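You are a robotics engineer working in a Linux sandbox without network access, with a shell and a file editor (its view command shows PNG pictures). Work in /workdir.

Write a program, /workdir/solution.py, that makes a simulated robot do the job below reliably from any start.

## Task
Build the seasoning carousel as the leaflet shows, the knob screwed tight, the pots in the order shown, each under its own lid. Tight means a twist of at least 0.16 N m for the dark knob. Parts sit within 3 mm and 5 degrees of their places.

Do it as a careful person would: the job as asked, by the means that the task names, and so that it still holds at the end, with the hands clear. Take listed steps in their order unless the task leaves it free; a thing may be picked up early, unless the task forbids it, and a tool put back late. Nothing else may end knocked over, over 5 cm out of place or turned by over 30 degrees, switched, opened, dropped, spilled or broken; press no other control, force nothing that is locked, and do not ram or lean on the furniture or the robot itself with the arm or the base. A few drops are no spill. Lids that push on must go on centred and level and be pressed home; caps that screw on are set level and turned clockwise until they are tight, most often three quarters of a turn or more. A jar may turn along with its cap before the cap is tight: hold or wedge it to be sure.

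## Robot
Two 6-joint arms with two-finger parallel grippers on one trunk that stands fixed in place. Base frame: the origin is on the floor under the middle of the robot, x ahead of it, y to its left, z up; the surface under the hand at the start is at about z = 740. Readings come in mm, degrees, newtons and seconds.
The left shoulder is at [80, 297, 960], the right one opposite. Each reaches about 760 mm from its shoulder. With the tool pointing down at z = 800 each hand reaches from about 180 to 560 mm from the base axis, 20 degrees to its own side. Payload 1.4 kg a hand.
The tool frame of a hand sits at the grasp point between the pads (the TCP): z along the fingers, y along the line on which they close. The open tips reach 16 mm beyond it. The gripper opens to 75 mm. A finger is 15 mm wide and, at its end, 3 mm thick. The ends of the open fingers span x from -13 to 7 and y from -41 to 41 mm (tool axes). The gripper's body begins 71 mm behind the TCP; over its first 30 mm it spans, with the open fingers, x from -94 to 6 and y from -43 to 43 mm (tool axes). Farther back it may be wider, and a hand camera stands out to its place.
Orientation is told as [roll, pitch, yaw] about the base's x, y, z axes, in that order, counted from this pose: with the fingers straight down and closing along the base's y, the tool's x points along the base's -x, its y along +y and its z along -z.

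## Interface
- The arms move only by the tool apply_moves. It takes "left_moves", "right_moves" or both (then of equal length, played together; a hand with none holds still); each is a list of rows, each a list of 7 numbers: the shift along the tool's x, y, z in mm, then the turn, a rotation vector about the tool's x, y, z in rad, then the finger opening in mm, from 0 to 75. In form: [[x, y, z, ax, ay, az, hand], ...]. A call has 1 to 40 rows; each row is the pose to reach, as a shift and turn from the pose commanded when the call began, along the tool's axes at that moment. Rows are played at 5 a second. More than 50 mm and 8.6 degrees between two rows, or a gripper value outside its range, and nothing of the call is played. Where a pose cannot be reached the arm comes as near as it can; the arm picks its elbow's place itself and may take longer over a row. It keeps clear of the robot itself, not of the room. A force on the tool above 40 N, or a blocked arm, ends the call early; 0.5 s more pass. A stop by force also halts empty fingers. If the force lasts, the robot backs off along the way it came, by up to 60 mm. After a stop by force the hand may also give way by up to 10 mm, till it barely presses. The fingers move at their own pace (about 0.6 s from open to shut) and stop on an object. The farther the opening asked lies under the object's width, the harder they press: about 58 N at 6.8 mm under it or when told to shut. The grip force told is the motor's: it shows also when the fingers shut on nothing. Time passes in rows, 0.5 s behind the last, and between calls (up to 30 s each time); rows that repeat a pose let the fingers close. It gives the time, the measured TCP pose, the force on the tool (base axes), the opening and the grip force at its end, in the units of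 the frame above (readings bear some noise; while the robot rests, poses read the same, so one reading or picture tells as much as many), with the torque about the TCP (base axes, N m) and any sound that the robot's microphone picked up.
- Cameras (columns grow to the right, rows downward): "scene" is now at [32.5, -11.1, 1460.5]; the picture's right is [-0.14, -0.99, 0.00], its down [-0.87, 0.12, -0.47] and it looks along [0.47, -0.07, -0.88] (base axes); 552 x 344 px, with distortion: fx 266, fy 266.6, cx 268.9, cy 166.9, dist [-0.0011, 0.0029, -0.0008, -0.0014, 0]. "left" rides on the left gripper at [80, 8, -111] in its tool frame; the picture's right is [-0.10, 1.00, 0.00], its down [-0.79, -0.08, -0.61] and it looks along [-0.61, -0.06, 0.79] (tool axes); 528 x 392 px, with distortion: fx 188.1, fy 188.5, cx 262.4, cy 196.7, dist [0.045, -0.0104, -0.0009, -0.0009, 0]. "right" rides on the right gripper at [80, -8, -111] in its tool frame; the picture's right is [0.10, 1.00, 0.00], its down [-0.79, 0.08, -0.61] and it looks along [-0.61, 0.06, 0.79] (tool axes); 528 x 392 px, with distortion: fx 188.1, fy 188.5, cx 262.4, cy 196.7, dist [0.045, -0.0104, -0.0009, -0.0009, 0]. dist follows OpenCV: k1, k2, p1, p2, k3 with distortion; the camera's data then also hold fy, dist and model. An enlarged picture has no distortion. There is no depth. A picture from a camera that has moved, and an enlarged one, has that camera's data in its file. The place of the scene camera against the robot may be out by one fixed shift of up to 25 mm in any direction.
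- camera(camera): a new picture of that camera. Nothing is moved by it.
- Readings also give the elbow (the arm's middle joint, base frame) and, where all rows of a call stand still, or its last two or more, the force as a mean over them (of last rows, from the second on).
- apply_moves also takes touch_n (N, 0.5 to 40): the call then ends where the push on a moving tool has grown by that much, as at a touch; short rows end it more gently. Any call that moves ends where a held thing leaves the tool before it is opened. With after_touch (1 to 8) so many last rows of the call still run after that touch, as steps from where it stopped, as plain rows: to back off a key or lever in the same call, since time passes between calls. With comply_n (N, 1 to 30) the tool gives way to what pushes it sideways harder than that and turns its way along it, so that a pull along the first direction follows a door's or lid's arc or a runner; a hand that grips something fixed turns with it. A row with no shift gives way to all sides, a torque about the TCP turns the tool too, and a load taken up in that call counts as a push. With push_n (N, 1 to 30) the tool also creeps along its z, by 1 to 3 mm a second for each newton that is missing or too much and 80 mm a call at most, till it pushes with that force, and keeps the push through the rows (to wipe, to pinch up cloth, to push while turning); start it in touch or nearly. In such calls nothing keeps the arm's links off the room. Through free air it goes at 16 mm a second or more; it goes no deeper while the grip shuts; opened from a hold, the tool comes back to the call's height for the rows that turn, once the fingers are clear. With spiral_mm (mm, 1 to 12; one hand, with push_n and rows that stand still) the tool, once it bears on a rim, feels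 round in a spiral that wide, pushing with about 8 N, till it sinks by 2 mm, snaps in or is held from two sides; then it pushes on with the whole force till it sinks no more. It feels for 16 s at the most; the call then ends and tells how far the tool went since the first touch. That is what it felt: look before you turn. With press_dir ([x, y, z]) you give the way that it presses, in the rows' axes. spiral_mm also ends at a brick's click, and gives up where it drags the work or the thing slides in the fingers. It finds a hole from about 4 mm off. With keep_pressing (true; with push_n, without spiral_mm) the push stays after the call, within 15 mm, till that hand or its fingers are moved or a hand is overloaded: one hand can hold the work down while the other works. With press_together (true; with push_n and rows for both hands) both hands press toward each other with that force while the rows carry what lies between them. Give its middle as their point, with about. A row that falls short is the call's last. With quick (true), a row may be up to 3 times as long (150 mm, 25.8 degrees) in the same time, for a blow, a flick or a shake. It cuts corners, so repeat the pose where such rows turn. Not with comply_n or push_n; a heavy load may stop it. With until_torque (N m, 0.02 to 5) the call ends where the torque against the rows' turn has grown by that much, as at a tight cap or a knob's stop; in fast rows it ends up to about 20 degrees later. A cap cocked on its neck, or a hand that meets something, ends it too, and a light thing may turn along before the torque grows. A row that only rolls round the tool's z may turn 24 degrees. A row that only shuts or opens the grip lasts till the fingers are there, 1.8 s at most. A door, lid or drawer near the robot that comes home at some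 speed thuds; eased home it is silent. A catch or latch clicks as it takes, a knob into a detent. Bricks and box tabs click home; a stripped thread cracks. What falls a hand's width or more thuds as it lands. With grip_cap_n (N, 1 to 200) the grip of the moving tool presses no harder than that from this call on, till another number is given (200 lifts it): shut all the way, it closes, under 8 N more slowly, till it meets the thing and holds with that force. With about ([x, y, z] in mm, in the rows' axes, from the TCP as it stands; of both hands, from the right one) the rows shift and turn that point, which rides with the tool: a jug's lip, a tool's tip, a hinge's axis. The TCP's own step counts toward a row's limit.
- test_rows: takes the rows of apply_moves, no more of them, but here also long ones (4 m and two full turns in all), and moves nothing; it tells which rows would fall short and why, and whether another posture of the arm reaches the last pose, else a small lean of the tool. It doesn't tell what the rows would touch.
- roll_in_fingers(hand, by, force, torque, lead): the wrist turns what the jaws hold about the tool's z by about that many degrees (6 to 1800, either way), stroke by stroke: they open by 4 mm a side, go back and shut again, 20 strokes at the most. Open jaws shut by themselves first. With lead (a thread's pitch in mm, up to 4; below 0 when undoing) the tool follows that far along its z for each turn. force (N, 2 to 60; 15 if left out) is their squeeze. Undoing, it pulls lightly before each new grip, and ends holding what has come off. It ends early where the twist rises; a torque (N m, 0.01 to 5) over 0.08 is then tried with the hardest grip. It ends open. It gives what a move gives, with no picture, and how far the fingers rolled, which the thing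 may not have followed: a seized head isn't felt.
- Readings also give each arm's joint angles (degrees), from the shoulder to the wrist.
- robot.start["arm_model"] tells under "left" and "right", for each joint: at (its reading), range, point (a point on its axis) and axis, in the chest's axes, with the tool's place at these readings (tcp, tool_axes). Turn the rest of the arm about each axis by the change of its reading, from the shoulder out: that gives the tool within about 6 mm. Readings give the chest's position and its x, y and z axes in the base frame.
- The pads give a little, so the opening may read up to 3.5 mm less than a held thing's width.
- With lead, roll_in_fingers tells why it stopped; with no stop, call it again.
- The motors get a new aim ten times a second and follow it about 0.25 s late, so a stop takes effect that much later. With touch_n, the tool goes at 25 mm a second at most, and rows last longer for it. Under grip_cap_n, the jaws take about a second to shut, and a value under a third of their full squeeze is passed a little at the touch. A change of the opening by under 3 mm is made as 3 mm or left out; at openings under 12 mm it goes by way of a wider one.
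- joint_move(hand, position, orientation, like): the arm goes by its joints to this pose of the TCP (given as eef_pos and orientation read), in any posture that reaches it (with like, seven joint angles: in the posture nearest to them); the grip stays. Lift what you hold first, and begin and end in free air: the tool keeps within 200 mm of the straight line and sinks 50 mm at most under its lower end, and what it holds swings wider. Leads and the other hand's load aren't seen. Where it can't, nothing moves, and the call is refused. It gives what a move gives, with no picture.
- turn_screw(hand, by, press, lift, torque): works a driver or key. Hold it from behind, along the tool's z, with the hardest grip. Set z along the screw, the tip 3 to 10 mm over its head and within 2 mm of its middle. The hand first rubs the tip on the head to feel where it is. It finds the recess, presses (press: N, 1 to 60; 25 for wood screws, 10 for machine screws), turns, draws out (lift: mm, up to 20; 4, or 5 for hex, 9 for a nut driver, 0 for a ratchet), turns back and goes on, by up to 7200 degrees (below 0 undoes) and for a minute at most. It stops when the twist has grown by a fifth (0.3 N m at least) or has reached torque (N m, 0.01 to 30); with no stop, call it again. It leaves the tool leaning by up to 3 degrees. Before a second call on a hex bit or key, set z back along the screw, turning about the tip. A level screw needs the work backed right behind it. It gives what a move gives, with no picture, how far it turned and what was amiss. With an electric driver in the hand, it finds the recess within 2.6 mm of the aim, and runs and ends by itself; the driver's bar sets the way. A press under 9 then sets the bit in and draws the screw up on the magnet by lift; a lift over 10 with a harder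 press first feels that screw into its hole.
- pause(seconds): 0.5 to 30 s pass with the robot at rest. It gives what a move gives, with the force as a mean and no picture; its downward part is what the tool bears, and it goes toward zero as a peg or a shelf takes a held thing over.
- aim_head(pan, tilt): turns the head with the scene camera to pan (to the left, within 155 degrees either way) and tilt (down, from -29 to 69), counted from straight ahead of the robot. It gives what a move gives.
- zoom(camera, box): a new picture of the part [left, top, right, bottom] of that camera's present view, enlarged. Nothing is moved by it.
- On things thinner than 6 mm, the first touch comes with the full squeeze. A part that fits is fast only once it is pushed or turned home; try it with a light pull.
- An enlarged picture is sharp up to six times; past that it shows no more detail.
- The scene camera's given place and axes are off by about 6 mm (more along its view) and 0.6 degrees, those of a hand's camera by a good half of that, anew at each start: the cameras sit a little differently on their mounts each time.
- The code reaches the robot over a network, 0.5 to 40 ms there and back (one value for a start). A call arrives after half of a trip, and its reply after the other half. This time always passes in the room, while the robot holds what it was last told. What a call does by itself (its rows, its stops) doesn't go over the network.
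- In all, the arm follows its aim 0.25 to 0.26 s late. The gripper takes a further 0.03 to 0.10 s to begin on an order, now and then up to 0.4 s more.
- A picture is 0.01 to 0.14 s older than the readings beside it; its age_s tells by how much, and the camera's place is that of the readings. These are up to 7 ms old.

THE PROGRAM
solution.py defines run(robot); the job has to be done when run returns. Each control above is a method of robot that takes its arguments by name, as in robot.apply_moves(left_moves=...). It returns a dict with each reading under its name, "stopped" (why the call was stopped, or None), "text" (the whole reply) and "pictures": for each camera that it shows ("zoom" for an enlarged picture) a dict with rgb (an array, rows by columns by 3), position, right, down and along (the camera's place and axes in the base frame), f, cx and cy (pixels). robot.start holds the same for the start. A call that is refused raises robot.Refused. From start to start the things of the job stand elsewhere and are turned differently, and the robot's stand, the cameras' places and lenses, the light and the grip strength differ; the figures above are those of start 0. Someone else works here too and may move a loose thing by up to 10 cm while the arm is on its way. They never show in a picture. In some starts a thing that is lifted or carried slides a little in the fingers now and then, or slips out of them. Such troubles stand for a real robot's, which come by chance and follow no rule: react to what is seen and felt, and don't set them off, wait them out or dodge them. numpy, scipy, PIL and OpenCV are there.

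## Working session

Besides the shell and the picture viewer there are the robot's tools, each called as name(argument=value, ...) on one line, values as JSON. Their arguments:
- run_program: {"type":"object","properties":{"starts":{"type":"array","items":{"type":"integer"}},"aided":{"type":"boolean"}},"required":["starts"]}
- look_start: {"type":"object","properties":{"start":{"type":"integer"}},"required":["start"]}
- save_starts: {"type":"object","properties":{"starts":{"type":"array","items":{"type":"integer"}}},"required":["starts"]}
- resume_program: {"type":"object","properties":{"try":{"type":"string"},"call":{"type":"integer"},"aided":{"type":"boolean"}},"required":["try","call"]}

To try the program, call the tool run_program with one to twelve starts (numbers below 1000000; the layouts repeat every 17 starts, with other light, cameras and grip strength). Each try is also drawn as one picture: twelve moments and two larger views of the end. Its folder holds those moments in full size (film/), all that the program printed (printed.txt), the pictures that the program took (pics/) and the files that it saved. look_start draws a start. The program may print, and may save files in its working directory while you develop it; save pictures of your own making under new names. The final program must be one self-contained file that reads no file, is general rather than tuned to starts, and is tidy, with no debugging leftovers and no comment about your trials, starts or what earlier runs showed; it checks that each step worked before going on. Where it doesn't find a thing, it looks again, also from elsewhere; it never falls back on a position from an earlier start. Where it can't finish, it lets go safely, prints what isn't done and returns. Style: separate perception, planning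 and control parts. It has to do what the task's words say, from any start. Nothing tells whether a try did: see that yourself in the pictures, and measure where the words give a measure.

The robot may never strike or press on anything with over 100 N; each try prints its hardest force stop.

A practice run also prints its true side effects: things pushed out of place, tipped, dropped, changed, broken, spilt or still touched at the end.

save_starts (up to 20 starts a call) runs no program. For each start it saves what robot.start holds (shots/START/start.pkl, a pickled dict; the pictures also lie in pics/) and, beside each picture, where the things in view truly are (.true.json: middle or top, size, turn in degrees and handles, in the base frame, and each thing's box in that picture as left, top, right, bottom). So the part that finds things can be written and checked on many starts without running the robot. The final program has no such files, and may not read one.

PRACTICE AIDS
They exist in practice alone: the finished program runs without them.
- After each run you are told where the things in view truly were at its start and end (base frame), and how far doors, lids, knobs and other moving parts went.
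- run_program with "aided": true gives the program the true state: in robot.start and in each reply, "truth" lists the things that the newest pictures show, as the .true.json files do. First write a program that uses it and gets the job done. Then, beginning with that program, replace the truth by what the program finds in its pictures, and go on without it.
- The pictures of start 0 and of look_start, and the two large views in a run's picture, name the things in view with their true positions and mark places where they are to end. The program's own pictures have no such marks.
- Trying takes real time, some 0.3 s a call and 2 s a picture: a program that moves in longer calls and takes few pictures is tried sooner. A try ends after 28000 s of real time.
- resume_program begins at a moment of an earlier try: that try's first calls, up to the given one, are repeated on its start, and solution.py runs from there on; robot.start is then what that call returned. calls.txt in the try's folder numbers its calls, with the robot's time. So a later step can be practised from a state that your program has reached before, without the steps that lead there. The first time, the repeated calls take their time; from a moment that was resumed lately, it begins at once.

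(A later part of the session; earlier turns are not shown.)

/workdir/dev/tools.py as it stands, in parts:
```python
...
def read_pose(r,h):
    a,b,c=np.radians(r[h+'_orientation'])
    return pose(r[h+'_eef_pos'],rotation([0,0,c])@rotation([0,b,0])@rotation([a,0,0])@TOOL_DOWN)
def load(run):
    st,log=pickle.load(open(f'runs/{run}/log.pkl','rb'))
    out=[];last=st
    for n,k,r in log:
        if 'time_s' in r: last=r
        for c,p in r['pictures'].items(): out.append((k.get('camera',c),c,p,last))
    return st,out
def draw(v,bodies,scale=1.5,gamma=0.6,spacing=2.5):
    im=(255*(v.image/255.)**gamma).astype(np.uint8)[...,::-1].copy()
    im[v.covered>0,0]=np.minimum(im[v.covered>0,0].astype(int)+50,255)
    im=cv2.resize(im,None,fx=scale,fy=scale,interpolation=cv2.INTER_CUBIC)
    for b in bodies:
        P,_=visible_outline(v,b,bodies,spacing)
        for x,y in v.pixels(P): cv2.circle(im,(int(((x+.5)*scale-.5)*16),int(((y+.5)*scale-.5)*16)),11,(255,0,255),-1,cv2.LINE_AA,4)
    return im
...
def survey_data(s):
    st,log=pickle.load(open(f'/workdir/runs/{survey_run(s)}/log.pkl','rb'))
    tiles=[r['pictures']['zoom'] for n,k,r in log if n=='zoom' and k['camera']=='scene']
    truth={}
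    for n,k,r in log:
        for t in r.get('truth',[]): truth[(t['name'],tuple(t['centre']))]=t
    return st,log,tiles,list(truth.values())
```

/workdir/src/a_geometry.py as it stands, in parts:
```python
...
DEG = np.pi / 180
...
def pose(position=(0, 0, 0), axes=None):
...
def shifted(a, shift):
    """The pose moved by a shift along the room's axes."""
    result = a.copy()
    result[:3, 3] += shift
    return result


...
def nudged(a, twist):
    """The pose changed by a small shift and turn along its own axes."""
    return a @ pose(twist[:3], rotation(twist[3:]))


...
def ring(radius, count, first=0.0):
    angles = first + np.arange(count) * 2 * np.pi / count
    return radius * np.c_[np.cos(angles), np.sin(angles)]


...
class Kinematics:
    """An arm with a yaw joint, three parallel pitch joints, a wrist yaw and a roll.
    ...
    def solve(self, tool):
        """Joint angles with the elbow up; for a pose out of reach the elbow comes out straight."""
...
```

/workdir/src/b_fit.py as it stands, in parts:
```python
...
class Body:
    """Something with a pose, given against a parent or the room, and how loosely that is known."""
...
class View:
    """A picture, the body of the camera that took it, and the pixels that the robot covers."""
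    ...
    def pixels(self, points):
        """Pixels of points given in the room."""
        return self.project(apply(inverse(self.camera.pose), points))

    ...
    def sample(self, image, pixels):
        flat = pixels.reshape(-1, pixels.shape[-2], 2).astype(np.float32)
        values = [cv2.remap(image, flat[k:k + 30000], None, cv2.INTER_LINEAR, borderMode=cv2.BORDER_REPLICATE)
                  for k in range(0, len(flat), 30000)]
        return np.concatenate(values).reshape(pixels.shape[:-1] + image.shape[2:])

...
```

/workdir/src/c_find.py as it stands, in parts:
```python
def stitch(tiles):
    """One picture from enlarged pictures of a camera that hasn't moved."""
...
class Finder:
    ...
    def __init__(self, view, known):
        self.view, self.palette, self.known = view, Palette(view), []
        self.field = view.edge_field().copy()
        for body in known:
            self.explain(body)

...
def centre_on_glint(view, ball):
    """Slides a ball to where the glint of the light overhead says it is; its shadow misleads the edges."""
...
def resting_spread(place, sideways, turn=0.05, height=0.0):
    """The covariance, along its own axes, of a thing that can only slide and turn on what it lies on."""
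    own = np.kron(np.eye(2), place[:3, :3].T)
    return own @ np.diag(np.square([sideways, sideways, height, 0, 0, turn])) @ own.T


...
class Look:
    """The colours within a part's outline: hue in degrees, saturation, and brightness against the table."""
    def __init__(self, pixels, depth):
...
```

```bash
cd /workdir; cat src/c_find.py
```

```text
def stitch(tiles):
    """One picture from enlarged pictures of a camera that hasn't moved."""
    focal = tiles[0]["f"]
    spans = np.array([[(-t["cx"], -t["cy"]), (t["rgb"].shape[1] - t["cx"], t["rgb"].shape[0] - t["cy"])]
                      for t in tiles]) * np.array([focal / t["f"] for t in tiles])[:, None, None]
    corner = np.floor(spans[:, 0].min(axis=0))
    size = tuple((spans[:, 1].max(axis=0) - corner).astype(int))
    total, weight = np.zeros(size[::-1] + (3,), np.float32), np.zeros(size[::-1], np.float32)
    for tile in tiles:
        scale = focal / tile["f"]
        warp = np.array([[scale, 0, -corner[0] - scale * tile["cx"]], [0, scale, -corner[1] - scale * tile["cy"]]])
        rows, columns = (np.minimum(np.arange(n), np.arange(n)[::-1]) + 0.5 for n in tile["rgb"].shape[:2])
        share = cv2.warpAffine(np.outer(rows, columns).astype(np.float32), warp, size)
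        total += share[..., None] * cv2.warpAffine(tile["rgb"].astype(np.float32), warp, size, flags=cv2.INTER_CUBIC,
                                                   borderMode=cv2.BORDER_REPLICATE)
        weight += share
    return {"rgb": np.clip(total / np.maximum(weight, 1e-6)[..., None], 0, 255), "f": focal, "cx": -corner[0],
            "cy": -corner[1], "blank": weight <= 0}


class Finder:
    """Looks for parts in a view, among the edges that the known things don't explain."""

    AREA = ((170, 835), (-720, 720))

    def __init__(self, view, known):
        self.view, self.palette, self.known = view, Palette(view), []
        self.field = view.edge_field().copy()
        for body in known:
            self.explain(body)

    def explain(self, body):
        self.known.append(body)
        points, _ = visible_outline(self.view, body, self.known, 1.0)
        if body.shape.radius < 30 and len(points):
            hull = cv2.convexHull(self.view.pixels(points).astype(np.int32))
            cv2.fillConvexPoly(self.field, hull, (0, 0))
        for column, row in np.round(self.view.pixels(points)).astype(int).tolist():
            cv2.circle(self.field, (column, row), 3, (0, 0), -1)

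    def rest_height(self, spots, shape):
        """The height at which a small part would lie at these spots of the table."""
        height = np.full(len(spots), TABLE)
        for body in self.known if shape.radius < 30 else ():
            if body.shape.radius > 30:
                local = apply(inverse(body.pose), spots)
                height = np.maximum(height, body.position[2] + body.shape.top(local, 0.3 * shape.radius))
        return height

    def proposals(self, shape, postures, count):
        """The likeliest poses for a shape that lies in one of some postures, best first."""
        view, eye = self.view, self.view.camera.position
        step, cell = (1.5, 36.0) if shape.radius < 30 else (4.5, 72.0)
        field = self.field if shape.radius < 30 else cv2.GaussianBlur(self.field, (0, 0), 3) * 2
        spots = np.stack(np.meshgrid(*(np.arange(*span, step) for span in self.AREA), [TABLE]), -1).reshape(-1, 3)
        size = int(2.2 * shape.radius / view.mm_per_pixel(spots.mean(axis=0))) | 1
        busy = cv2.blur(np.linalg.norm(self.field, axis=2), (size, size))
        pixels = view.pixels(spots + UP * (shape.height / 2 + 5))
        spots, pixels = spots[view.shows(pixels)], pixels[view.shows(pixels)].astype(int)
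        spots = spots[busy[pixels[:, 1], pixels[:, 0]] > 3.0 / size]
        spots[:, 2] = self.rest_height(spots, shape)
        cells = np.floor(spots[:, :2] / cell) @ (1, 1000)
        found = []
        for members in (spots[cells == label] for label in np.unique(cells)):
            middle = members.mean(axis=0)
            anchors = view.pixels(members + UP * shape.height / 2) - view.pixels(middle + UP * shape.height / 2)
            for posture in postures:
                place = shifted(posture, middle)
                points, directions = shape.outline(apply(inverse(place), eye), max(shape.radius / 5, 3.0))
                pixels = view.pixels(apply(place, points))
                tx, ty = unit(view.pixels(apply(place, points + 0.1 * directions)) - pixels).T
                seen = view.sample(field, anchors[:, None] + pixels)
                scores = np.maximum(seen[..., 0] * (ty * ty - tx * tx) - seen[..., 1] * 2 * tx * ty, -0.1).mean(axis=1)
                found.append((scores.max(), shifted(posture, members[scores.argmax()])))
        best = []
        for score, place in sorted(found, key=lambda entry: -entry[0]):
            if len(best) < count and all(np.linalg.norm(place[:2, 3] - other[:2, 3]) > shape.radius
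                                         for _, other in best):
                best.append((score, place))
        return best

    def find(self, wanted, postures):
        """Places as many as can be found of some parts of one kind, and returns these."""
        kind, shape = wanted[0].kind, wanted[0].shape
        candidates = []
        for score, place in self.proposals(shape, postures, len(wanted) + (10 if shape.radius < 30 else 0)):
            trial = Body(place, kind=kind)
            if shape.radius < 30:
                if shape.sphere:
                    centre_on_glint(self.view, trial)
                fit = Fit([self.view], [trial], {trial: resting_spread(place, 1.5)}, self.known, reaches=(3, 2, 2))
                look = self.palette.look(trial, self.known)
                if fit.agreement() < 0.55 or score < 0.3 or not (look and look.suits(kind)):
                    continue
                score, trial.colour = score + fit.agreement(), look.colour
            elif score < 0.6:
                continue
            candidates.append((score, trial))
        found = []
        for _, trial in sorted(candidates, key=lambda entry: -entry[0]):
            for body in wanted:
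                if body not in found and body.colour in (None, trial.colour):
                    body.parent, body.local = None, trial.local
                    found.append(body)
                    self.explain(body)
                    break
        return found


def centre_on_glint(view, ball):
    """Slides a ball to where the glint of the light overhead says it is; its shadow misleads the edges."""
    middle = apply(ball.pose, UP * ball.shape.sphere)
    glint = middle + ball.shape.sphere * unit(UP + unit(view.camera.position - middle))
    steps = np.arange(-7, 7.1, 0.5)
    shifts = np.stack(np.meshgrid(steps, steps, [0.0]), -1)[:, :, 0]
    brightness = cv2.GaussianBlur(view.sample(view.image, view.pixels(glint + shifts)).sum(axis=2), (0, 0), 3)
    ball.local = shifted(ball.local, shifts.reshape(-1, 3)[brightness.argmax()])


def resting_spread(place, sideways, turn=0.05, height=0.0):
    """The covariance, along its own axes, of a thing that can only slide and turn on what it lies on."""
    own = np.kron(np.eye(2), place[:3, :3].T)
    return own @ np.diag(np.square([sideways, sideways, height, 0, 0, turn])) @ own.T


HUES = {"red": 5.0, "yellow": 47.0, "green": 137.0, "blue": 218.0}


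class Look:
    """The colours within a part's outline: hue in degrees, saturation, and brightness against the table."""

    def __init__(self, pixels, depth):
        hue, saturation, brightness = pixels.T
        saturation = saturation * (brightness > 0.12)
        strongest = hue[np.argsort(-saturation)[:len(hue) // 8 + 1]]
        mean = np.angle(np.exp(1j * strongest * DEG).mean()) / DEG
        self.colour = min(HUES, key=lambda name: abs(wrap(HUES[name] - mean, 360)))
        self.coloured = (saturation > 0.4).mean()
        self.brightness = np.median(brightness)
        self.glint = brightness[depth >= 0.45 * depth.max()].max() / self.brightness

    def suits(self, kind):
        return {"pot": self.brightness > 0.35 and self.coloured > 0.02,
                "lid": self.brightness > 0.35 and self.coloured > 0.5,
                "bush": self.brightness > 0.3 and self.coloured > 0.4 and self.colour == "yellow",
                "knob": self.brightness < 0.55,
                "ball": self.coloured < 0.45 and self.glint > 1.8}[kind]


class Palette:
    """A view's colours, with the light's cast taken out by way of the table's known tint."""

    def __init__(self, view):
        self.view = view
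        spots = np.stack(np.meshgrid(np.arange(250, 800, 15), np.arange(-450, 450, 15), [TABLE]), -1)
        pixels = view.pixels(spots.reshape(-1, 3))
        table = np.median(view.sample(view.image, pixels[view.shows(pixels)]), axis=0)
        balanced = (view.image + 3) / (table + 3) * np.array([0.86, 1.0, 0.86], np.float32)
        self.hsv = cv2.cvtColor(balanced, cv2.COLOR_RGB2HSV)

    def look(self, body, others):
        points, _ = visible_outline(self.view, body, others, 2.0)
        inside = np.zeros(self.hsv.shape[:2], np.uint8)
        if len(points) > 2:
            cv2.fillConvexPoly(inside, cv2.convexHull(np.round(self.view.pixels(points)).astype(np.int32)), 1)
        depth = cv2.distanceTransform(inside, cv2.DIST_L2, 3)
        return Look(self.hsv[depth > 1], depth[depth > 1]) if depth.max() > 1 else None

    def blobs(self, colour, rows):
        """Middles and radii of the patches of one colour in the picture's top rows."""
        hue, saturation, brightness = np.moveaxis(self.hsv[:rows], -1, 0)
        mask = (np.abs(wrap(hue - HUES[colour], 360)) < (20 if colour == "red" else 35)) \
            & (saturation > 0.35) & (brightness > 0.12)
        mask = cv2.morphologyEx(mask.astype(np.uint8), cv2.MORPH_CLOSE, np.ones((3, 3), np.uint8))
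        _, _, stats, middles = cv2.connectedComponentsWithStats(mask)
        return [(complex(x, -y), np.sqrt(area / np.pi)) for (x, y), area in zip(middles[1:], stats[1:, 4]) if area > 40]


def read_leaflet(view):
    """The direction from the spindle to each colour's pot, as the leaflet's view from above shows it.

    There the red, green and blue pots are three corners of a square; yellow takes the fourth.
    """
    palette, names = Palette(view), ("red", "green", "blue")
    rows = int(view.pixels(np.array([850.0, 0.0, TABLE]))[1])
    best, order = 0.2, None
    for trio in itertools.product(*(palette.blobs(name, rows) for name in names)):
        spots, radii = (np.array(column) for column in zip(*trio))
        for corner in range(3):
            a, b = spots[corner - 1] - spots[corner], spots[corner - 2] - spots[corner]
            misfit = min(abs(a - 1j * b), abs(a + 1j * b)) / (abs(a) + 1) + np.abs(radii / (abs(a) + 1) - 0.26).max()
            if misfit < best:
                rays = np.append(spots, spots[corner] + a + b) - (spots[corner] + (a + b) / 2)
                best, order = misfit, dict(zip(names + ("yellow",), np.angle(rays) - np.pi / 2))
    return order


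class World:
    """What is known of the things on the table, in a frame whose floor is the table's top."""

    def __init__(self):
        def part(kind, name=None, colour=None):
            return Body(None, name=name or kind, kind=kind, colour=colour)
        self.platter, self.base, self.cage, self.tray = map(part, ("platter", "base", "cage", "tray"))
        self.pots = {colour: part("pot", f"{colour} pot", colour) for colour in HUES}
        self.lids = {colour: part("lid", f"{colour} lid", colour) for colour in HUES}
        self.bush, self.knob = part("bush"), part("knob")
        self.balls = [part("ball", f"ball {k + 1}") for k in range(len(HOLES))]
        self.all = [self.platter, self.base, self.cage, self.tray, *self.pots.values(), *self.lids.values(),
                    self.bush, self.knob, *self.balls]

    @property
    def things(self):
        return [body for body in self.all if body.local is not None]

    @property
    def missing(self):
        return [body for body in self.all if body.local is None]

    @staticmethod
    def forget(body):
        body.parent = body.local = None

    def update(self, view, camera_spread):
        """Sets the camera and the loose things right by a view, and looks for what is missing."""
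        def settle(reaches):
            loose = {body: resting_spread(body.pose, 30.0 if first else 1.0, 0.08)
                     for body in self.things if body.parent is None and (first or body is not self.base)}
            return Fit([view], self.things, {view.camera: camera_spread, **loose}, reaches=reaches)

        first = not self.things
        if not first:
            fit = settle((12, 8, 5, 3, 2))
            for body in self.things:
                if body.parent is None and body is not self.base and fit.samples.get(body, 0) >= 10 \
                        and fit.agreement(body) < 0.45:
                    self.forget(body)
        finder = Finder(view, self.things)
        for kind, group in itertools.groupby(self.missing, key=lambda body: body.kind):
            shape = SHAPES[kind]
            yaws = np.arange(0, shape.period, 7.5 * DEG) if shape.period else [0.0]
            if finder.find(list(group), [upright((0, 0, 0), yaw) for yaw in yaws]) and shape.radius > 30:
                settle((9, 6, 4, 3, 2))
                finder = Finder(view, self.things)
        settle((3, 2, 2))
```

```bash
cd /workdir; cat dev/tools.py dev/e6.py dev/t9.py dev/t10.py dev/t13.py
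```

```text
import pickle,json,sys,time,glob,os
exec(''.join(open(f).read() for f in sorted(glob.glob('/workdir/src/*.py'))))
np.set_printoptions(precision=2,suppress=True,linewidth=200)
def cam_pose(p): return pose(p['position'],np.c_[p['right'],p['down'],p['along']])
def read_pose(r,h):
    a,b,c=np.radians(r[h+'_orientation'])
    return pose(r[h+'_eef_pos'],rotation([0,0,c])@rotation([0,b,0])@rotation([a,0,0])@TOOL_DOWN)
def load(run):
    st,log=pickle.load(open(f'runs/{run}/log.pkl','rb'))
    out=[];last=st
    for n,k,r in log:
        if 'time_s' in r: last=r
        for c,p in r['pictures'].items(): out.append((k.get('camera',c),c,p,last))
    return st,out
def draw(v,bodies,scale=1.5,gamma=0.6,spacing=2.5):
    im=(255*(v.image/255.)**gamma).astype(np.uint8)[...,::-1].copy()
    im[v.covered>0,0]=np.minimum(im[v.covered>0,0].astype(int)+50,255)
    im=cv2.resize(im,None,fx=scale,fy=scale,interpolation=cv2.INTER_CUBIC)
    for b in bodies:
        P,_=visible_outline(v,b,bodies,spacing)
        for x,y in v.pixels(P): cv2.circle(im,(int(((x+.5)*scale-.5)*16),int(((y+.5)*scale-.5)*16)),11,(255,0,255),-1,cv2.LINE_AA,4)
    return im
def mosaic(ims,cols,out):
    h=max(i.shape[0] for i in ims);w=max(i.shape[1] for i in ims)
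    ims=[np.pad(i,((0,h-i.shape[0]),(0,w-i.shape[1]),(0,0))) for i in ims]
    while len(ims)%cols: ims.append(np.zeros_like(ims[0]))
    cv2.imwrite(out,np.vstack([np.hstack(ims[i:i+cols]) for i in range(0,len(ims),cols)]))
OB2=[('bush',391.8,19.8,0),('cage',686.5,155.3,18.1),('platter',740.4,-167,-89.3),('base',555.1,-50,0),('knob',683.7,290.8,0)]+[('ball',x,y,0) for x,y in((352,83),(358,231),(457,107),(548,117),(401,229),(449,415),(481,348),(614,295))]+[('pot',x,y,0) for x,y in((600,-344),(698,-484),(340,-307),(560,-213))]+[('lid',x,y,0) for x,y in((425,-205),(546,-542),(492,-333),(447,-475))]
def map2(): return [Body(upright((x,y,740),a*DEG),kind=k,name=k) for k,x,y,a in OB2]
def survey_run(s): return glob.glob(f'/workdir/runs/01[12]_start{s}')[0].split('/')[-1]
def survey_data(s):
    st,log=pickle.load(open(f'/workdir/runs/{survey_run(s)}/log.pkl','rb'))
    tiles=[r['pictures']['zoom'] for n,k,r in log if n=='zoom' and k['camera']=='scene']
    truth={}
    for n,k,r in log:
        for t in r.get('truth',[]): truth[(t['name'],tuple(t['centre']))]=t
    return st,log,tiles,list(truth.values())
import pickle
def angles_of(T):
    m=T[:3,:3]@TOOL_DOWN
    return np.degrees([np.arctan2(m[2,1],m[2,2]),-np.arcsin(m[2,0]),np.arctan2(m[1,0],m[0,0])]).tolist()
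def run(robot):
    log=[]
    def call(n,**k):
        r=getattr(robot,n)(**k);log.append((n,k,r));return r
    def jm(h,T): return call('joint_move',hand=h,position=T[:3,3].tolist(),orientation=angles_of(T))
    park={h:pose([100,526*s,1000],leaning(80*DEG*s,0)) for h,s in(('left',1),('right',-1))}
    for h in HANDS: jm(h,park[h])
    call('aim_head',pan=0,tilt=55)
    p=call('camera',camera='scene')['pictures']['scene']
    f=p['f'];w,hh=552*f/1000,347*f/1000
    for row,(y,half) in enumerate(((.31,1.08),(-.03,.95),(-.37,.54))):
        lo,hi=max(0,p['cx']-half*f),min(552,p['cx']+half*f)
        n=int(np.ceil((hi-lo)/w))
        for x in np.linspace(lo,hi-w,n):
            t=max(0,p['cy']+y*f-hh/2)
            call('zoom',camera='scene',box=[float(x),float(t),float(x+w),float(t+hh)])
    for h,s in(('left',1),('right',-1)):
        for k,(P,az,lean) in enumerate((([400,150,930],-24,10),([430,400,900],-15,25),([520,0,900],-8,30))):
            jm(h,pose([P[0],P[1]*s,P[2]],leaning(az*s*DEG,lean*DEG)))
            call('apply_moves',**{h+'_moves':[[0,0,0,0,0,0,75 if k!=1 else 25]]*4})
            call('camera',camera=h)
            if k<2: call('zoom',camera=h,box=[176,140,352,270])
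        jm(h,park[h])
    pickle.dump((robot.start,log),open('log.pkl','wb'))
from tools import *
true=pickle.load(open('dev/truemaps.pkl','rb'));out={}
for s in map(int,sys.argv[2:]):
    st,log,tiles,truth=survey_data(s);cam=Body(cam_pose(tiles[0]));v=View(stitch(tiles),cam)
    t=time.time();W=World();W.update(v,[13,13,18,.012,.012,.012]);o=read_leaflet(v)
    M=true[s][0]@inverse(cam.pose);err=[]
    for x in truth:
        c=[b for b in W.things if b.kind==x['name'].split()[-1] and (b.colour is None or b.name==x['name'])]
        err.append(min([np.linalg.norm(apply(M,b.position)[:2]-x['centre'][:2]) for b in c]+[99]))
    print(s,'%.1fs'%(time.time()-t),[b.name for b in W.missing],'err %.1f'%max(err),truth[np.argmax(err)]['name'],'dz %.1f'%(cam.position[2]-true[s][0][2,3]),o and {k[0]:round(wrap(a)/DEG) for k,a in o.items()})
    out[s]=(cam.pose,W)
pickle.dump({s:(c,[(b.name,b.kind,b.colour,b.pose) for b in W.things]) for s,(c,W) in out.items()},open(sys.argv[1],'wb'))
from tools import *
M={**pickle.load(open('dev/map_a.pkl','rb')),**pickle.load(open('dev/map_b.pkl','rb'))}
true=pickle.load(open('dev/truemaps.pkl','rb'))
ims=[]
for s in map(int,sys.argv[1:]):
    st,log,tiles,truth=survey_data(s);cam=Body(M[s][0]);v=View(stitch(tiles),cam)
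    B=[Body(p,name=n,kind=k) for n,k,c,p in M[s][1]]
    back=cam.pose@inverse(true[s][0]);big=draw(v,B,5,spacing=4,gamma=.8)
    for t in truth:
        if 'steel' in t['name']:
            x,y=(v.pixels(apply(back,t['centre']))*5).astype(int);ims.append(big[y-100:y+100,x-100:x+100])
    F=Finder(v,[b for b in B if b.kind!='ball'])
    if s==25:
      for a,p in F.proposals(SHAPES['ball'],[np.eye(4)],14):
        b=Body(p,kind='ball');f=Fit([v],[b],{b:resting_spread(p,3.)},F.known,reaches=(4,3,2));l=F.palette.look(b,F.known)
        print(b.position.round(),'%.2f %.2f %.2f %.2f'%(a,f.agreement(),l.coloured,l.glint),'T' if min(np.linalg.norm(b.position[:2]-t['centre'][:2]) for t in truth)<25 else '')
mosaic(ims,8,'pics/a.png')
from tools import *
M={**pickle.load(open('dev/map_a.pkl','rb')),**pickle.load(open('dev/map_b.pkl','rb'))}
mounts=pickle.load(open('dev/mounts.pkl','rb'));U=np.r_[1,1,1,DEG,DEG,DEG];ST=[]
for s in map(int,sys.argv[1:]):
    st,log,tiles,truth=survey_data(s);B=[Body(p,name=n,kind=k) for n,k,c,p in M[s][1]]
    for h in HANDS:
        K=Kinematics(st['arm_model'][h],pose(st['chest position'],np.transpose(st['chest axes'])));A=ArmModel(K)
        tool=Body(np.eye(4));cam=Body(inverse(read_pose(st,h))@cam_pose(st['pictures'][h]),tool);last=st;P=[];ok=None
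        for n,k,r in log:
            if 'time_s' in r: last=r
            if k.get('camera')==h:
                if n=='zoom' and ok is None: ok=calibrate_mount(View(r['pictures']['zoom'],cam),tool,last[h+'_grip_width'])
                if n=='camera': P.append((r['pictures'][h],last))
        line='%d %-5s %s %.1f'%(s,h,ok,np.linalg.norm(apply(inverse(cam.local),[0,0,8])-apply(inverse(mounts[s,h]),[0,0,8])))
        for p,r in P:
            q=K.solve(read_pose(r,h));A.arrive(q);tool.local=T0=A.tool(q);v=View(p,cam)
            for pc in hand_pieces(h,r[h+'_grip_width'])[:-2]: v.cover(apply(tool.pose,pc),2)
            H=A._sensitivity(q);C=H@A.covariance@H.T;sd=np.sqrt(np.diag(C))
            wide=sd[3:].max()>.7*DEG
            if wide: tool.local=search_turn(v,B,min(3*sd[3:].max(),10*DEG))@tool.local
            f=Fit([v],B,{tool:C},reaches=(12,9,6,4,3,2,2))
            e=twist_between(T0,tool.pose)/U
            line+=' | %.2f %4d sd %4.1f %.1f e %4.1f %.1f'%(f.agreement(),sum(f.support.values()),np.linalg.norm(sd[:3]),np.linalg.norm(sd[3:])/DEG,np.linalg.norm(e[:3]),np.linalg.norm(e[3:]))
            if f.agreement()>.6: A.learn(q,tool.pose,f.spread(tool))
        print(line);ST.append(A.state)
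```

View /workdir/start0/pics/000_scene.png

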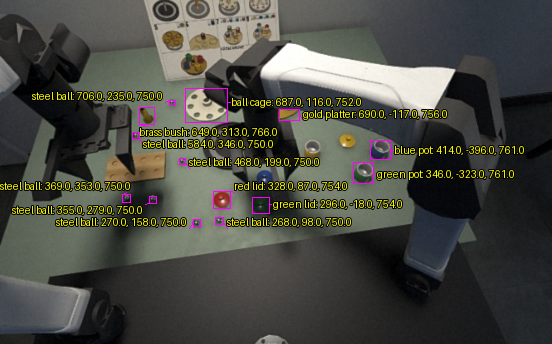

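```bash
cd /workdir; export OMP_NUM_THREADS=1; cat > dev/t14.py <<'E'
from tools import *
M={**pickle.load(open('dev/map_a.pkl','rb')),**pickle.load(open('dev/map_b.pkl','rb'))}
s=int(sys.argv[1])
st,log,tiles,truth=survey_data(s);cam=Body(M[s][0]);v=View(stitch(tiles),cam)
B=[Body(p,name=n,kind=k) for n,k,c,p in M[s][1]]
cv2.imwrite('pics/b.png',draw(v,[],0.85,gamma=.8))
E
python dev/t14.py 24; python dev/t10.py 23 24 27 33 25
```

```text
[365.  54. 740.] 0.72 0.81 0.00 3.09 T
[550. 341. 740.] 0.67 0.94 0.00 3.31 T
[554. 287. 740.] 0.65 0.86 0.00 3.21 T
[278. 286. 740.] 0.65 0.86 0.00 3.36 T
[624. 293. 740.] 0.65 0.88 0.00 3.20 T
[ 370. -126.  740.] 0.65 0.91 0.00 3.00 T
[570. 171. 740.] 0.60 0.84 0.00 2.91 T
[452. 284. 748.] 0.39 0.76 0.18 3.11 T
[ 544. -623.  740.] 0.35 0.60 0.00 1.51 
[568. 632. 740.] 0.35 0.43 0.00 1.49 
[ 186. -499.  740.] 0.34 0.42 0.00 1.16 
[188. 498. 740.] 0.31 0.30 0.00 1.20 
[ 651. -190.  746.] 0.31 0.30 1.00 1.05 
[ 561. -700.  740.] 0.31 0.64 0.00 1.42 
```

View /workdir/pics/b.png

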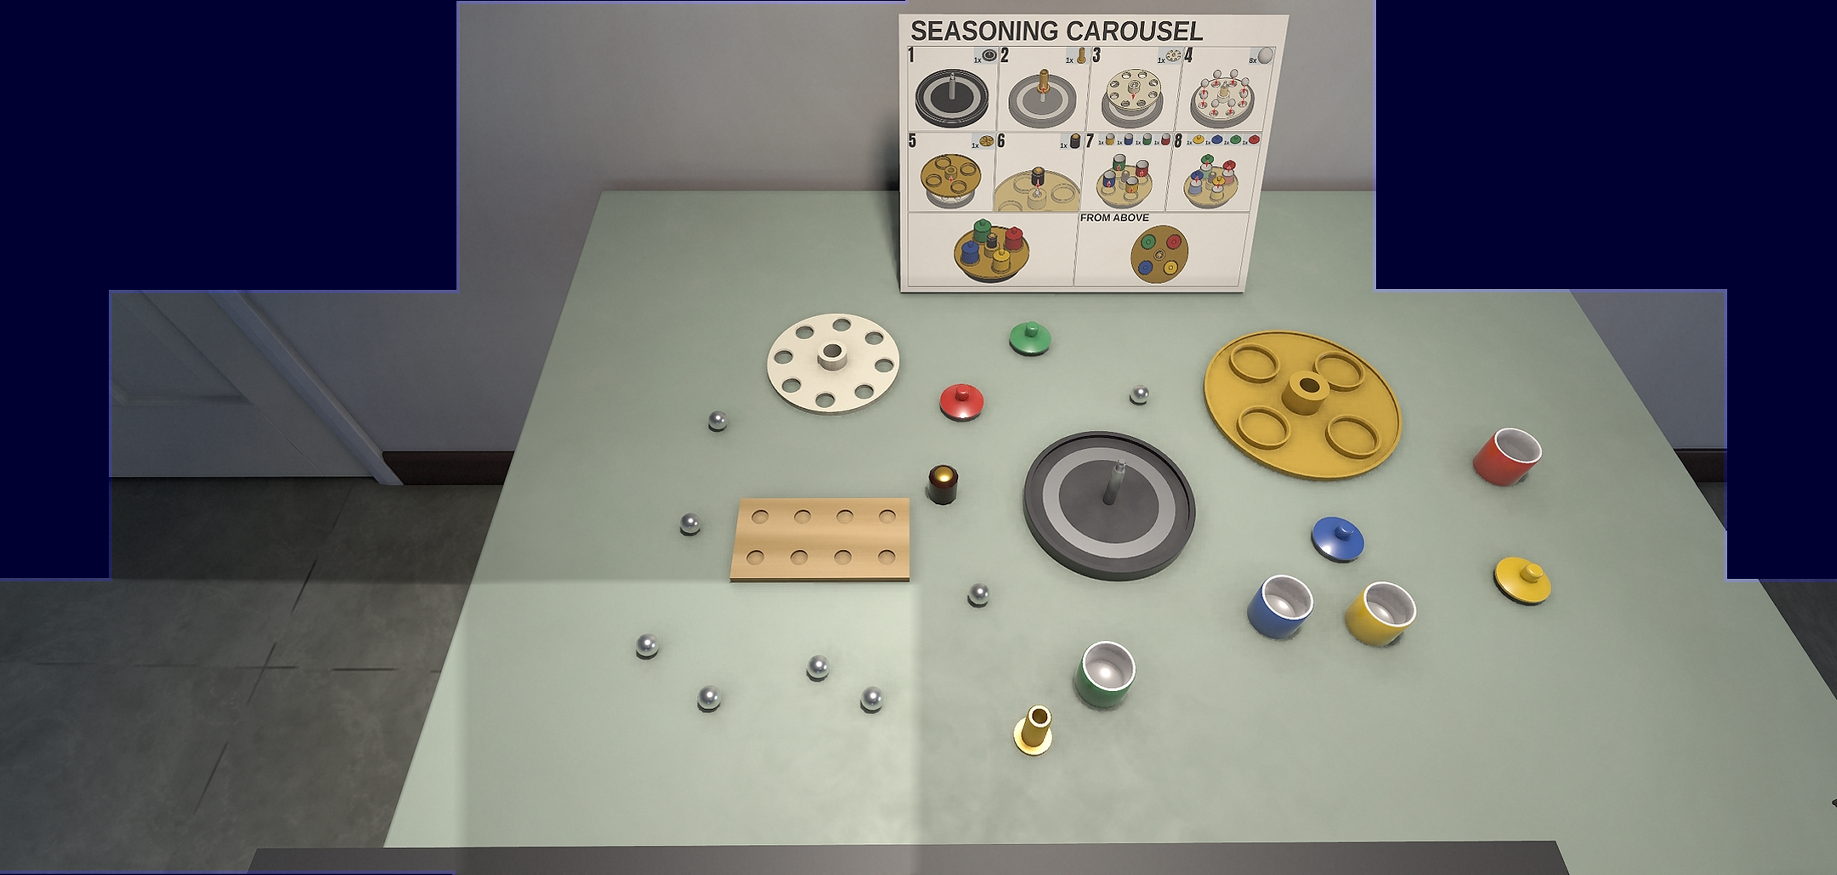

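View /workdir/pics/a.png

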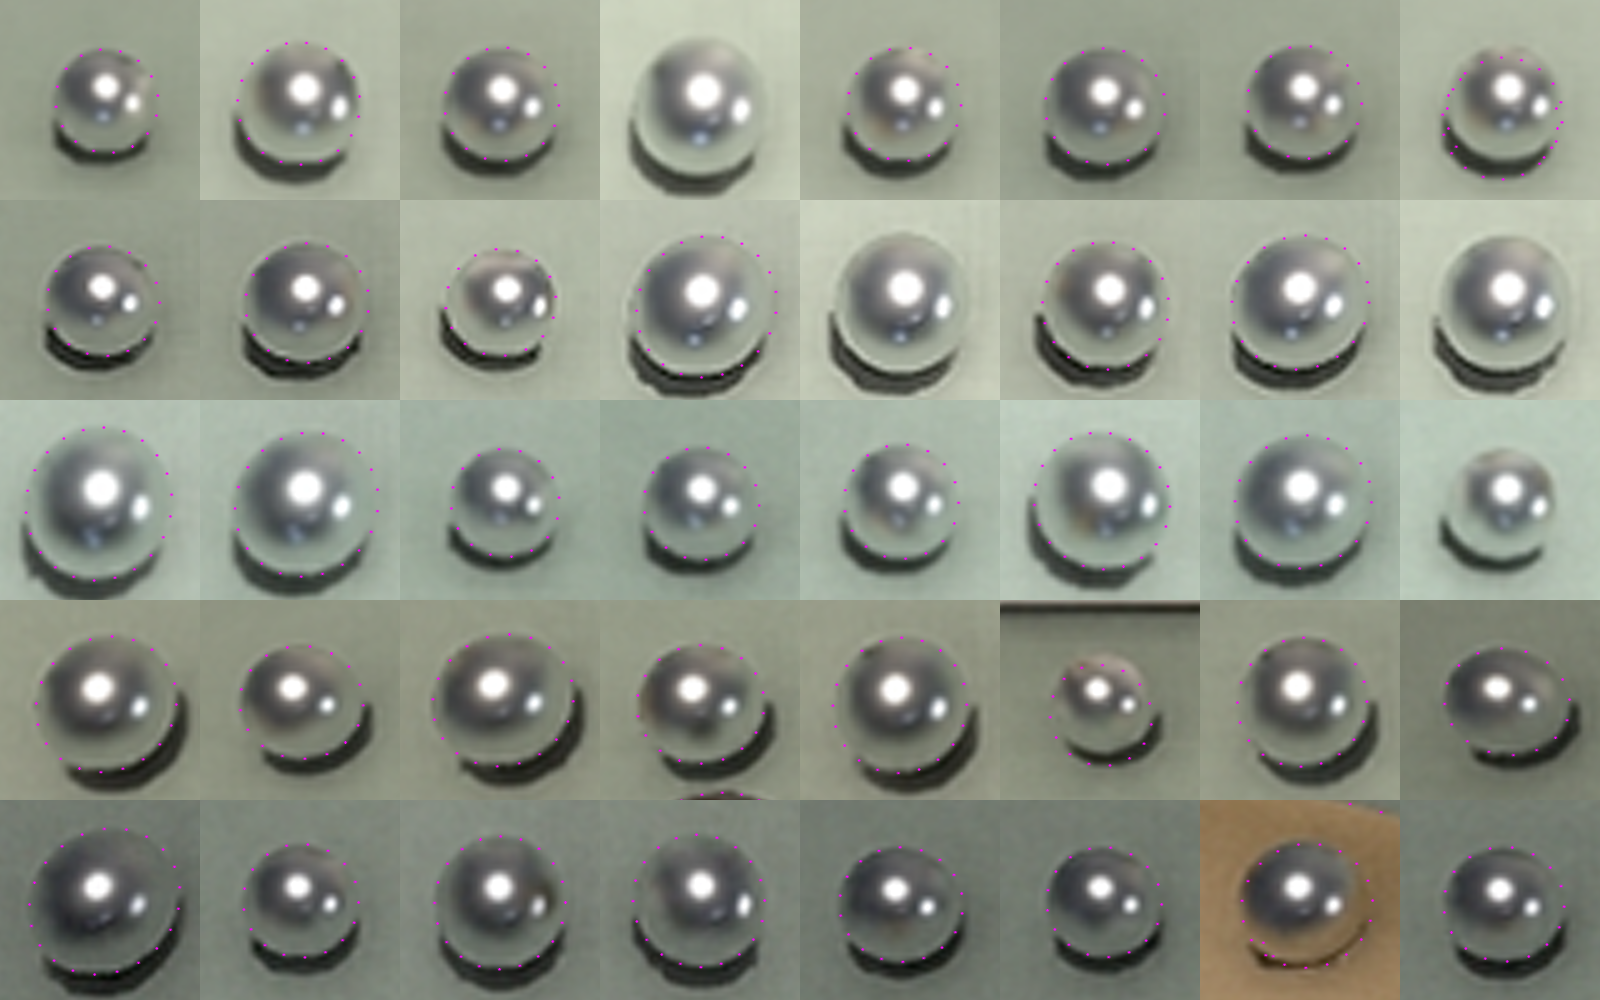

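```bash
cd /workdir; export OMP_NUM_THREADS=1; python - <<'E'
import re
s=open('src/c_find.py').read()
s=s.replace('''                if shape.sphere:
                    centre_on_glint(self.view, trial)
                fit = Fit([self.view], [trial], {trial: resting_spread(place, 1.5)}, self.known, reaches=(3, 2, 2))
''','''                if shape.sphere and centre_on_glint(self.view, trial) < 1.35:
                    continue
                fit = Fit([self.view], [trial], {trial: resting_spread(place, 1.5)}, self.known, reaches=(3, 2, 2))
''')
s=s.replace('''    """Slides a ball to where the glint of the light overhead says it is; its shadow misleads the edges."""''','''    """Slides a ball under the glint of the light overhead; tells how much that outshines the ball round it."""''')
s=s.replace('''    ball.local = shifted(ball.local, shifts.reshape(-1, 3)[brightness.argmax()])
''','''    shift = shifts.reshape(-1, 3)[brightness.argmax()]
    ball.local = shifted(ball.local, shift)
    around = view.sample(view.image, view.pixels(glint + shift + ring(4.5, 16) @ view.camera.pose[:3, :2].T))
    return brightness.max() / np.percentile(around.sum(axis=1), 70)
''')
s=s.replace('''"ball": self.coloured < 0.45 and self.glint > 1.8}''','''"ball": self.coloured < 0.45}''')
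s=s.replace('''        self.glint = brightness[depth >= 0.45 * depth.max()].max() / self.brightness
''','')
s=s.replace("def __init__(self, pixels, depth):","def __init__(self, pixels):")
s=s.replace('''        depth = cv2.distanceTransform(inside, cv2.DIST_L2, 3)
        return Look(self.hsv[depth > 1], depth[depth > 1]) if depth.max() > 1 else None''','''        inside = cv2.erode(inside, np.ones((3, 3), np.uint8)) > 0
        return Look(self.hsv[inside]) if inside.any() else None''')
s=s.replace("elif score < 0.6:","elif score < 0.5:")
open('src/c_find.py','w').write(s)
E
(python dev/t9.py dev/map_a.pkl 17 18 19 20 21 22 23 24 25 > /tmp/a.txt 2>&1 &  python dev/t9.py dev/map_b.pkl 26 27 28 29 30 31 32 33 > /tmp/b.txt 2>&1; wait); cat /tmp/a.txt /tmp/b.txt
```

```text
17 21.3s [] err 0.8 steel ball dz 0.0 {'r': -45, 'g': 45, 'b': 135, 'y': -135}
18 18.0s [] err 0.9 steel ball dz 0.2 {'r': -47, 'g': 42, 'b': 133, 'y': -138}
19 19.9s [] err 0.9 red pot dz 0.5 {'r': -46, 'g': 42, 'b': 134, 'y': -138}
20 18.1s [] err 1.0 steel ball dz -0.3 {'r': -46, 'g': 43, 'b': 134, 'y': -137}
21 18.7s [] err 0.8 blue pot dz 1.0 {'r': -45, 'g': 45, 'b': 135, 'y': -135}
22 20.4s [] err 1.2 steel ball dz -0.1 {'r': -46, 'g': 43, 'b': 134, 'y': -137}
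23 18.1s [] err 1.3 steel ball dz -0.3 {'r': -48, 'g': 41, 'b': 132, 'y': -139}
24 18.0s [] err 1.1 steel ball dz -0.6 {'r': -48, 'g': 41, 'b': 132, 'y': -139}
25 17.8s [] err 2.6 steel ball dz -0.1 {'r': -46, 'g': 43, 'b': 134, 'y': -137}
26 18.1s [] err 1.0 steel ball dz 0.1 {'r': -46, 'g': 43, 'b': 134, 'y': -137}
27 18.5s [] err 0.9 red pot dz 0.5 {'r': -48, 'g': 40, 'b': 132, 'y': -140}
28 17.3s [] err 0.8 green lid dz 0.7 {'r': -46, 'g': 43, 'b': 134, 'y': -137}
29 17.6s [] err 1.0 steel ball dz 0.2 {'r': -46, 'g': 44, 'b': 134, 'y': -136}
30 18.8s [] err 0.9 steel ball dz 0.1 {'r': -42, 'g': 47, 'b': 138, 'y': -133}
31 19.6s [] err 1.4 green lid dz 0.3 {'r': -47, 'g': 43, 'b': 133, 'y': -137}
32 19.1s [] err 1.2 steel ball dz 0.5 {'r': -46, 'g': 46, 'b': 134, 'y': -134}
33 18.0s [] err 3.7 steel ball dz 1.3 {'r': -43, 'g': 46, 'b': 137, 'y': -134}
```

```bash
cd /workdir; cat dev/e5.py; head -c 5000 runs/009_start2/printed.txt; python - <<'E'
import pickle,numpy as np
st=pickle.load(open('shots/0/start.pkl','rb'))
for k,v in st['arm_model']['left'].items(): print(k,v)
E
```

```text
def run(robot):
    b=Bot(robot)
    b.call('aim_head',pan=0,tilt=50)
    c=b.call('camera',camera='scene')['pictures']['scene']
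    h='right'
    K=Kin(robot.start['arm_model'][h],np.array([0,0,960.]))
    p=np.array([430.,-60,1000]);ray=p-c['position'];ray/=np.linalg.norm(ray)
    a=np.cross(ray,[0,0,1]);a/=np.linalg.norm(a);bb=np.cross(ray,a)
    def best(kind,sg):
        out=[]
        for t in np.radians(np.arange(0,360,10)):
            z=a*np.cos(t)+bb*np.sin(t)
            R=np.c_[np.cross(sg*ray,z),sg*ray,z] if kind=='y' else np.c_[sg*ray,np.cross(z,sg*ray),z]
            q,e=K.ik(p,R,np.radians([20,20,100,0,90,0]))
            if e<.1: out.append((np.min(np.minimum(q-K.rng[:,0],K.rng[:,1]-q)),t,R))
        return max(out,key=lambda x:x[0])[2] if out else None
    for kind,sg,w in (('y',1,75),('y',-1,20),('x',1,75),('x',-1,40)):
        R=best(kind,sg)
        if R is None: print('none',kind,sg);continue
        try: jm(b,h,p,R)
        except robot.Refused as e: print(e);continue
        b.rel(h,[0,0,0],opening=w,hold=4);b.show(h,kind)
        zoom_at(b,'scene',c,p-R[:,2]*90,2);zoom_at(b,'scene',c,p-R[:,2]*20,6)
    jm(b,h,[500,-110,900],leanR(22,22))
    b.rel(h,[0,0,0],opening=75,hold=4)
    rng=np.random.default_rng(0)
    for k in range(24):
        d=rng.normal(size=3)*(0.05 if k<6 else 1.5 if k<14 else 6)
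        b.to(h,np.array([500,-110,870])+d,leanR(22,22)@rv(rng.normal(size=3)*(0 if k<14 else .03)),hold=k%2*2)
        b.call('camera',camera=h)
    b.save()
none y 1
y right t 5.5 p [ 431.7  -61.  1002.8] err [ 1.7 -1.   2.8] [-0.1 -0.4 -0.5] q [10.4, 23.4, 0.0, 123.1, -56.5, 20.0, 50.8] F [0.3, -0.7, 0.4] w 19.8 None []
x right t 9.6 p [432.  -60.9 995.1] err [ 2.  -0.9 -4.9] [-0.1  1.   0.1] q [13.9, 14.0, 0.0, 136.9, -60.3, 22.8, -38.3] F [0.7, 0.4, -0.6] w 74.5 None []
x right t 13.2 p [ 428.   -58.4 1001.7] err [-2.   1.6  1.7] [-0.2 -0.6  0.2] q [10.4, 34.9, 0.0, 92.4, 37.4, 13.1, 68.1] F [-4.9, 2.2, 1.0] w 39.6 None []
at [8.85, 3.62, 0.0, 94.33, 81.65, 89.33, 8.75]
range [[-148.0, 173.0], [-88.0, 118.0], [0.0, 0.0], [2.0, 175.0], [-88.0, 88.0], [2.0, 178.0], [-118.0, 118.0]]
point [[60.0, 300.0, -40.9], [79.8, 296.9, 0.0], [79.8, 296.9, 0.0], [96.2, 294.3, 263.5], [344.2, 255.7, 289.0], [383.7, 249.6, 215.3], [344.9, 255.2, 179.7]]
axis [[0.0, 0.0, -1.0], [0.1539, 0.9881, 0.0], [0.0, 0.0, 0.0], [0.1539, 0.9881, 0.0], [0.1539, 0.9881, 0.0], [0.9881, -0.1539, 0.007], [-0.0051, 0.0127, 0.9999]]
slides [False, False, False, False, False, False, False]
tcp [301.5, 253.6, 48.5]
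tool_axes [[-1.0, 0.0017, -0.0051], [0.0018, 0.9999, -0.0127], [0.0051, -0.0127, -0.9999]]
```

```bash
cd /workdir; export OMP_NUM_THREADS=1; cat > dev/t15.py <<'E'
from tools import *
st,log=pickle.load(open('runs/009_start2/log.pkl','rb'))[:2]
h='right';K=Kinematics(st['arm_model'][h],pose(st['chest position'],np.transpose(st['chest axes'])))
C=None;pq=pc=None
for n,k,r in log:
    if n=='joint_move':
        C=read_pose({h+'_eef_pos':k['position'],h+'_orientation':k['orientation']},h)
    elif n=='apply_moves': C=nudged(C,np.array(k[h+'_moves'][-1][:6]))
    else: continue
    q=K.solve(read_pose(r,h))/DEG;c=K.solve(C)/DEG
    if pq is not None: print('%5.1f'%r['time_s'],len(k.get(h+'_moves',[])),'dc',c-pc,'dq',q-pq,'e',c-q)
    pq,pc=q,c
E
python dev/t15.py | tail -26
```

```text
 14.5 0 dc [ 13.29   1.59 -18.32   9.22  77.76 -66.53] dq [ 12.71   1.74 -18.22   8.94  77.22 -65.86] e [ 0.31  0.4  -0.33  0.33  0.2  -0.45]
 16.2 5 dc [0. 0. 0. 0. 0. 0.] dq [-0.01 -0.07  0.07 -0.   -0.1  -0.01] e [ 0.32  0.47 -0.39  0.33  0.31 -0.44]
 17.0 1 dc [-0.    1.28  4.8  -6.08 -0.   -0.  ] dq [ 0.02  1.14  3.44 -4.78  0.01  0.01] e [ 0.3   0.61  0.97 -0.97  0.29 -0.45]
 18.2 3 dc [ 0.    0.02 -0.02 -0.    0.    0.  ] dq [ 0.02 -0.03  0.06 -0.02  0.01  0.02] e [ 0.28  0.67  0.89 -0.95  0.29 -0.47]
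 19.0 1 dc [ 0.   -0.04  0.08 -0.04  0.    0.  ] dq [ 0.   -0.02  0.05 -0.03  0.    0.  ] e [ 0.28  0.64  0.92 -0.95  0.29 -0.47]
 20.2 3 dc [ 0.    0.03 -0.07  0.03  0.    0.  ] dq [ 0.    0.    0.02 -0.02  0.    0.  ] e [ 0.28  0.67  0.83 -0.89  0.29 -0.47]
 20.9 1 dc [-0.01  0.    0.   -0.01 -0.   -0.01] dq [-0.02  0.03  0.05  0.02 -0.01 -0.02] e [ 0.3   0.65  0.78 -0.92  0.3  -0.46]
 22.1 3 dc [ 0.   -0.02  0.03 -0.01  0.    0.  ] dq [ 0.   -0.02  0.05 -0.03  0.    0.  ] e [ 0.29  0.64  0.77 -0.89  0.29 -0.46]
 22.9 1 dc [ 0.03 -0.28  0.19  0.09  0.01  0.02] dq [ 0.01  0.   -0.    0.1  -0.    0.01] e [ 0.31  0.36  0.96 -0.9   0.3  -0.45]
 24.1 3 dc [ 0.01  0.82 -1.18  0.37  0.    0.01] dq [ 0.09  0.46 -0.03 -0.22  0.09 -0.01] e [ 0.23  0.72 -0.19 -0.32  0.22 -0.43]
 24.9 1 dc [ 0.06  0.22 -0.4   0.18  0.02  0.05] dq [ 0.01  0.12 -0.13  0.11  0.    0.01] e [ 0.28  0.81 -0.45 -0.25  0.24 -0.39]
 26.1 3 dc [ 0.07 -1.13  1.87 -0.74  0.03  0.07] dq [ 0.09 -0.15  1.01 -0.46 -0.02 -0.01] e [ 0.27 -0.17  0.4  -0.52  0.28 -0.31]
 26.9 1 dc [-0.33 -0.05 -0.37  0.42 -0.13 -0.31] dq [-0.11  0.03  0.04 -0.07 -0.04 -0.1 ] e [ 0.04 -0.26 -0.01 -0.03  0.2  -0.52]
 28.1 3 dc [ 0.28  1.09 -1.44  0.35  0.1   0.26] dq [ 0.14  0.08 -0.59  0.11  0.03  0.03] e [ 0.18  0.76 -0.86  0.21  0.28 -0.3 ]
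 28.9 1 dc [-0.29 -0.56  0.52  0.04 -0.11 -0.27] dq [-0.06 -0.01 -0.02  0.04  0.01  0.03] e [-0.05  0.22 -0.32  0.21  0.15 -0.6 ]
 30.1 3 dc [ 0.52  0.19  0.25 -0.44  0.2   0.48] dq [ 0.19  0.03  0.03 -0.05 -0.   -0.01] e [ 0.28  0.38 -0.09 -0.18  0.35 -0.11]
 30.9 1 dc [ 1.06 -2.8   4.14 -2.47  2.71  3.84] dq [ 1.03 -1.23  4.08 -2.3   2.45  3.19] e [ 0.31 -1.19 -0.03 -0.35  0.61  0.54]
 32.1 3 dc [-0.87  3.53 -4.75  2.72 -3.92 -1.89] dq [-0.32  1.35 -4.37  1.81 -2.84 -1.08] e [-0.23  0.98 -0.41  0.57 -0.47 -0.27]
 32.9 1 dc [-2.03  0.11  1.03 -0.69 -1.9  -1.97] dq [-1.96  0.39  0.16 -0.08 -1.66 -1.52] e [-0.3   0.71  0.46 -0.04 -0.7  -0.72]
 34.1 3 dc [-0.11 -3.33  2.84 -1.58  0.19 -0.69] dq [-0.07 -1.33  3.33 -1.36 -0.08 -0.9 ] e [-0.34 -1.28 -0.04 -0.27 -0.43 -0.52]
 34.9 1 dc [ 2.6  -0.3   2.27 -0.83  3.36  1.67] dq [ 1.78 -0.72  1.79 -0.61  2.37  0.73] e [ 0.49 -0.87  0.45 -0.49  0.56  0.42]
 36.0 3 dc [-1.49  4.02 -9.78  7.35  0.45  0.3 ] dq [-0.62  2.3  -8.82  6.36  0.88  0.44] e [-0.37  0.85 -0.51  0.51  0.13  0.28]
 36.9 1 dc [ 0.08 -0.25  2.64 -4.12 -3.62 -3.28] dq [ 0.02  0.26  1.16 -2.76 -2.87 -2.49] e [-0.32  0.35  0.97 -0.85 -0.62 -0.51]
 38.0 3 dc [ 0.34 -4.32  8.42 -5.69  0.86  2.11] dq [ 0.03 -2.98  9.18 -6.04  0.07  1.14] e [-0.02 -1.    0.2  -0.5   0.16  0.46]
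 38.8 1 dc [  1.26   6.77 -12.96  10.56   3.84   2.75] dq [  0.71   4.63 -12.06   9.25   3.39   2.73] e [ 0.54  1.14 -0.7   0.81  0.61  0.48]
 40.0 3 dc [ 0.59 -5.49  9.04 -5.37 -0.73 -0.84] dq [ 0.84 -2.93  8.21 -4.09 -0.14 -0.12] e [ 0.29 -1.42  0.12 -0.47  0.01 -0.23]
```

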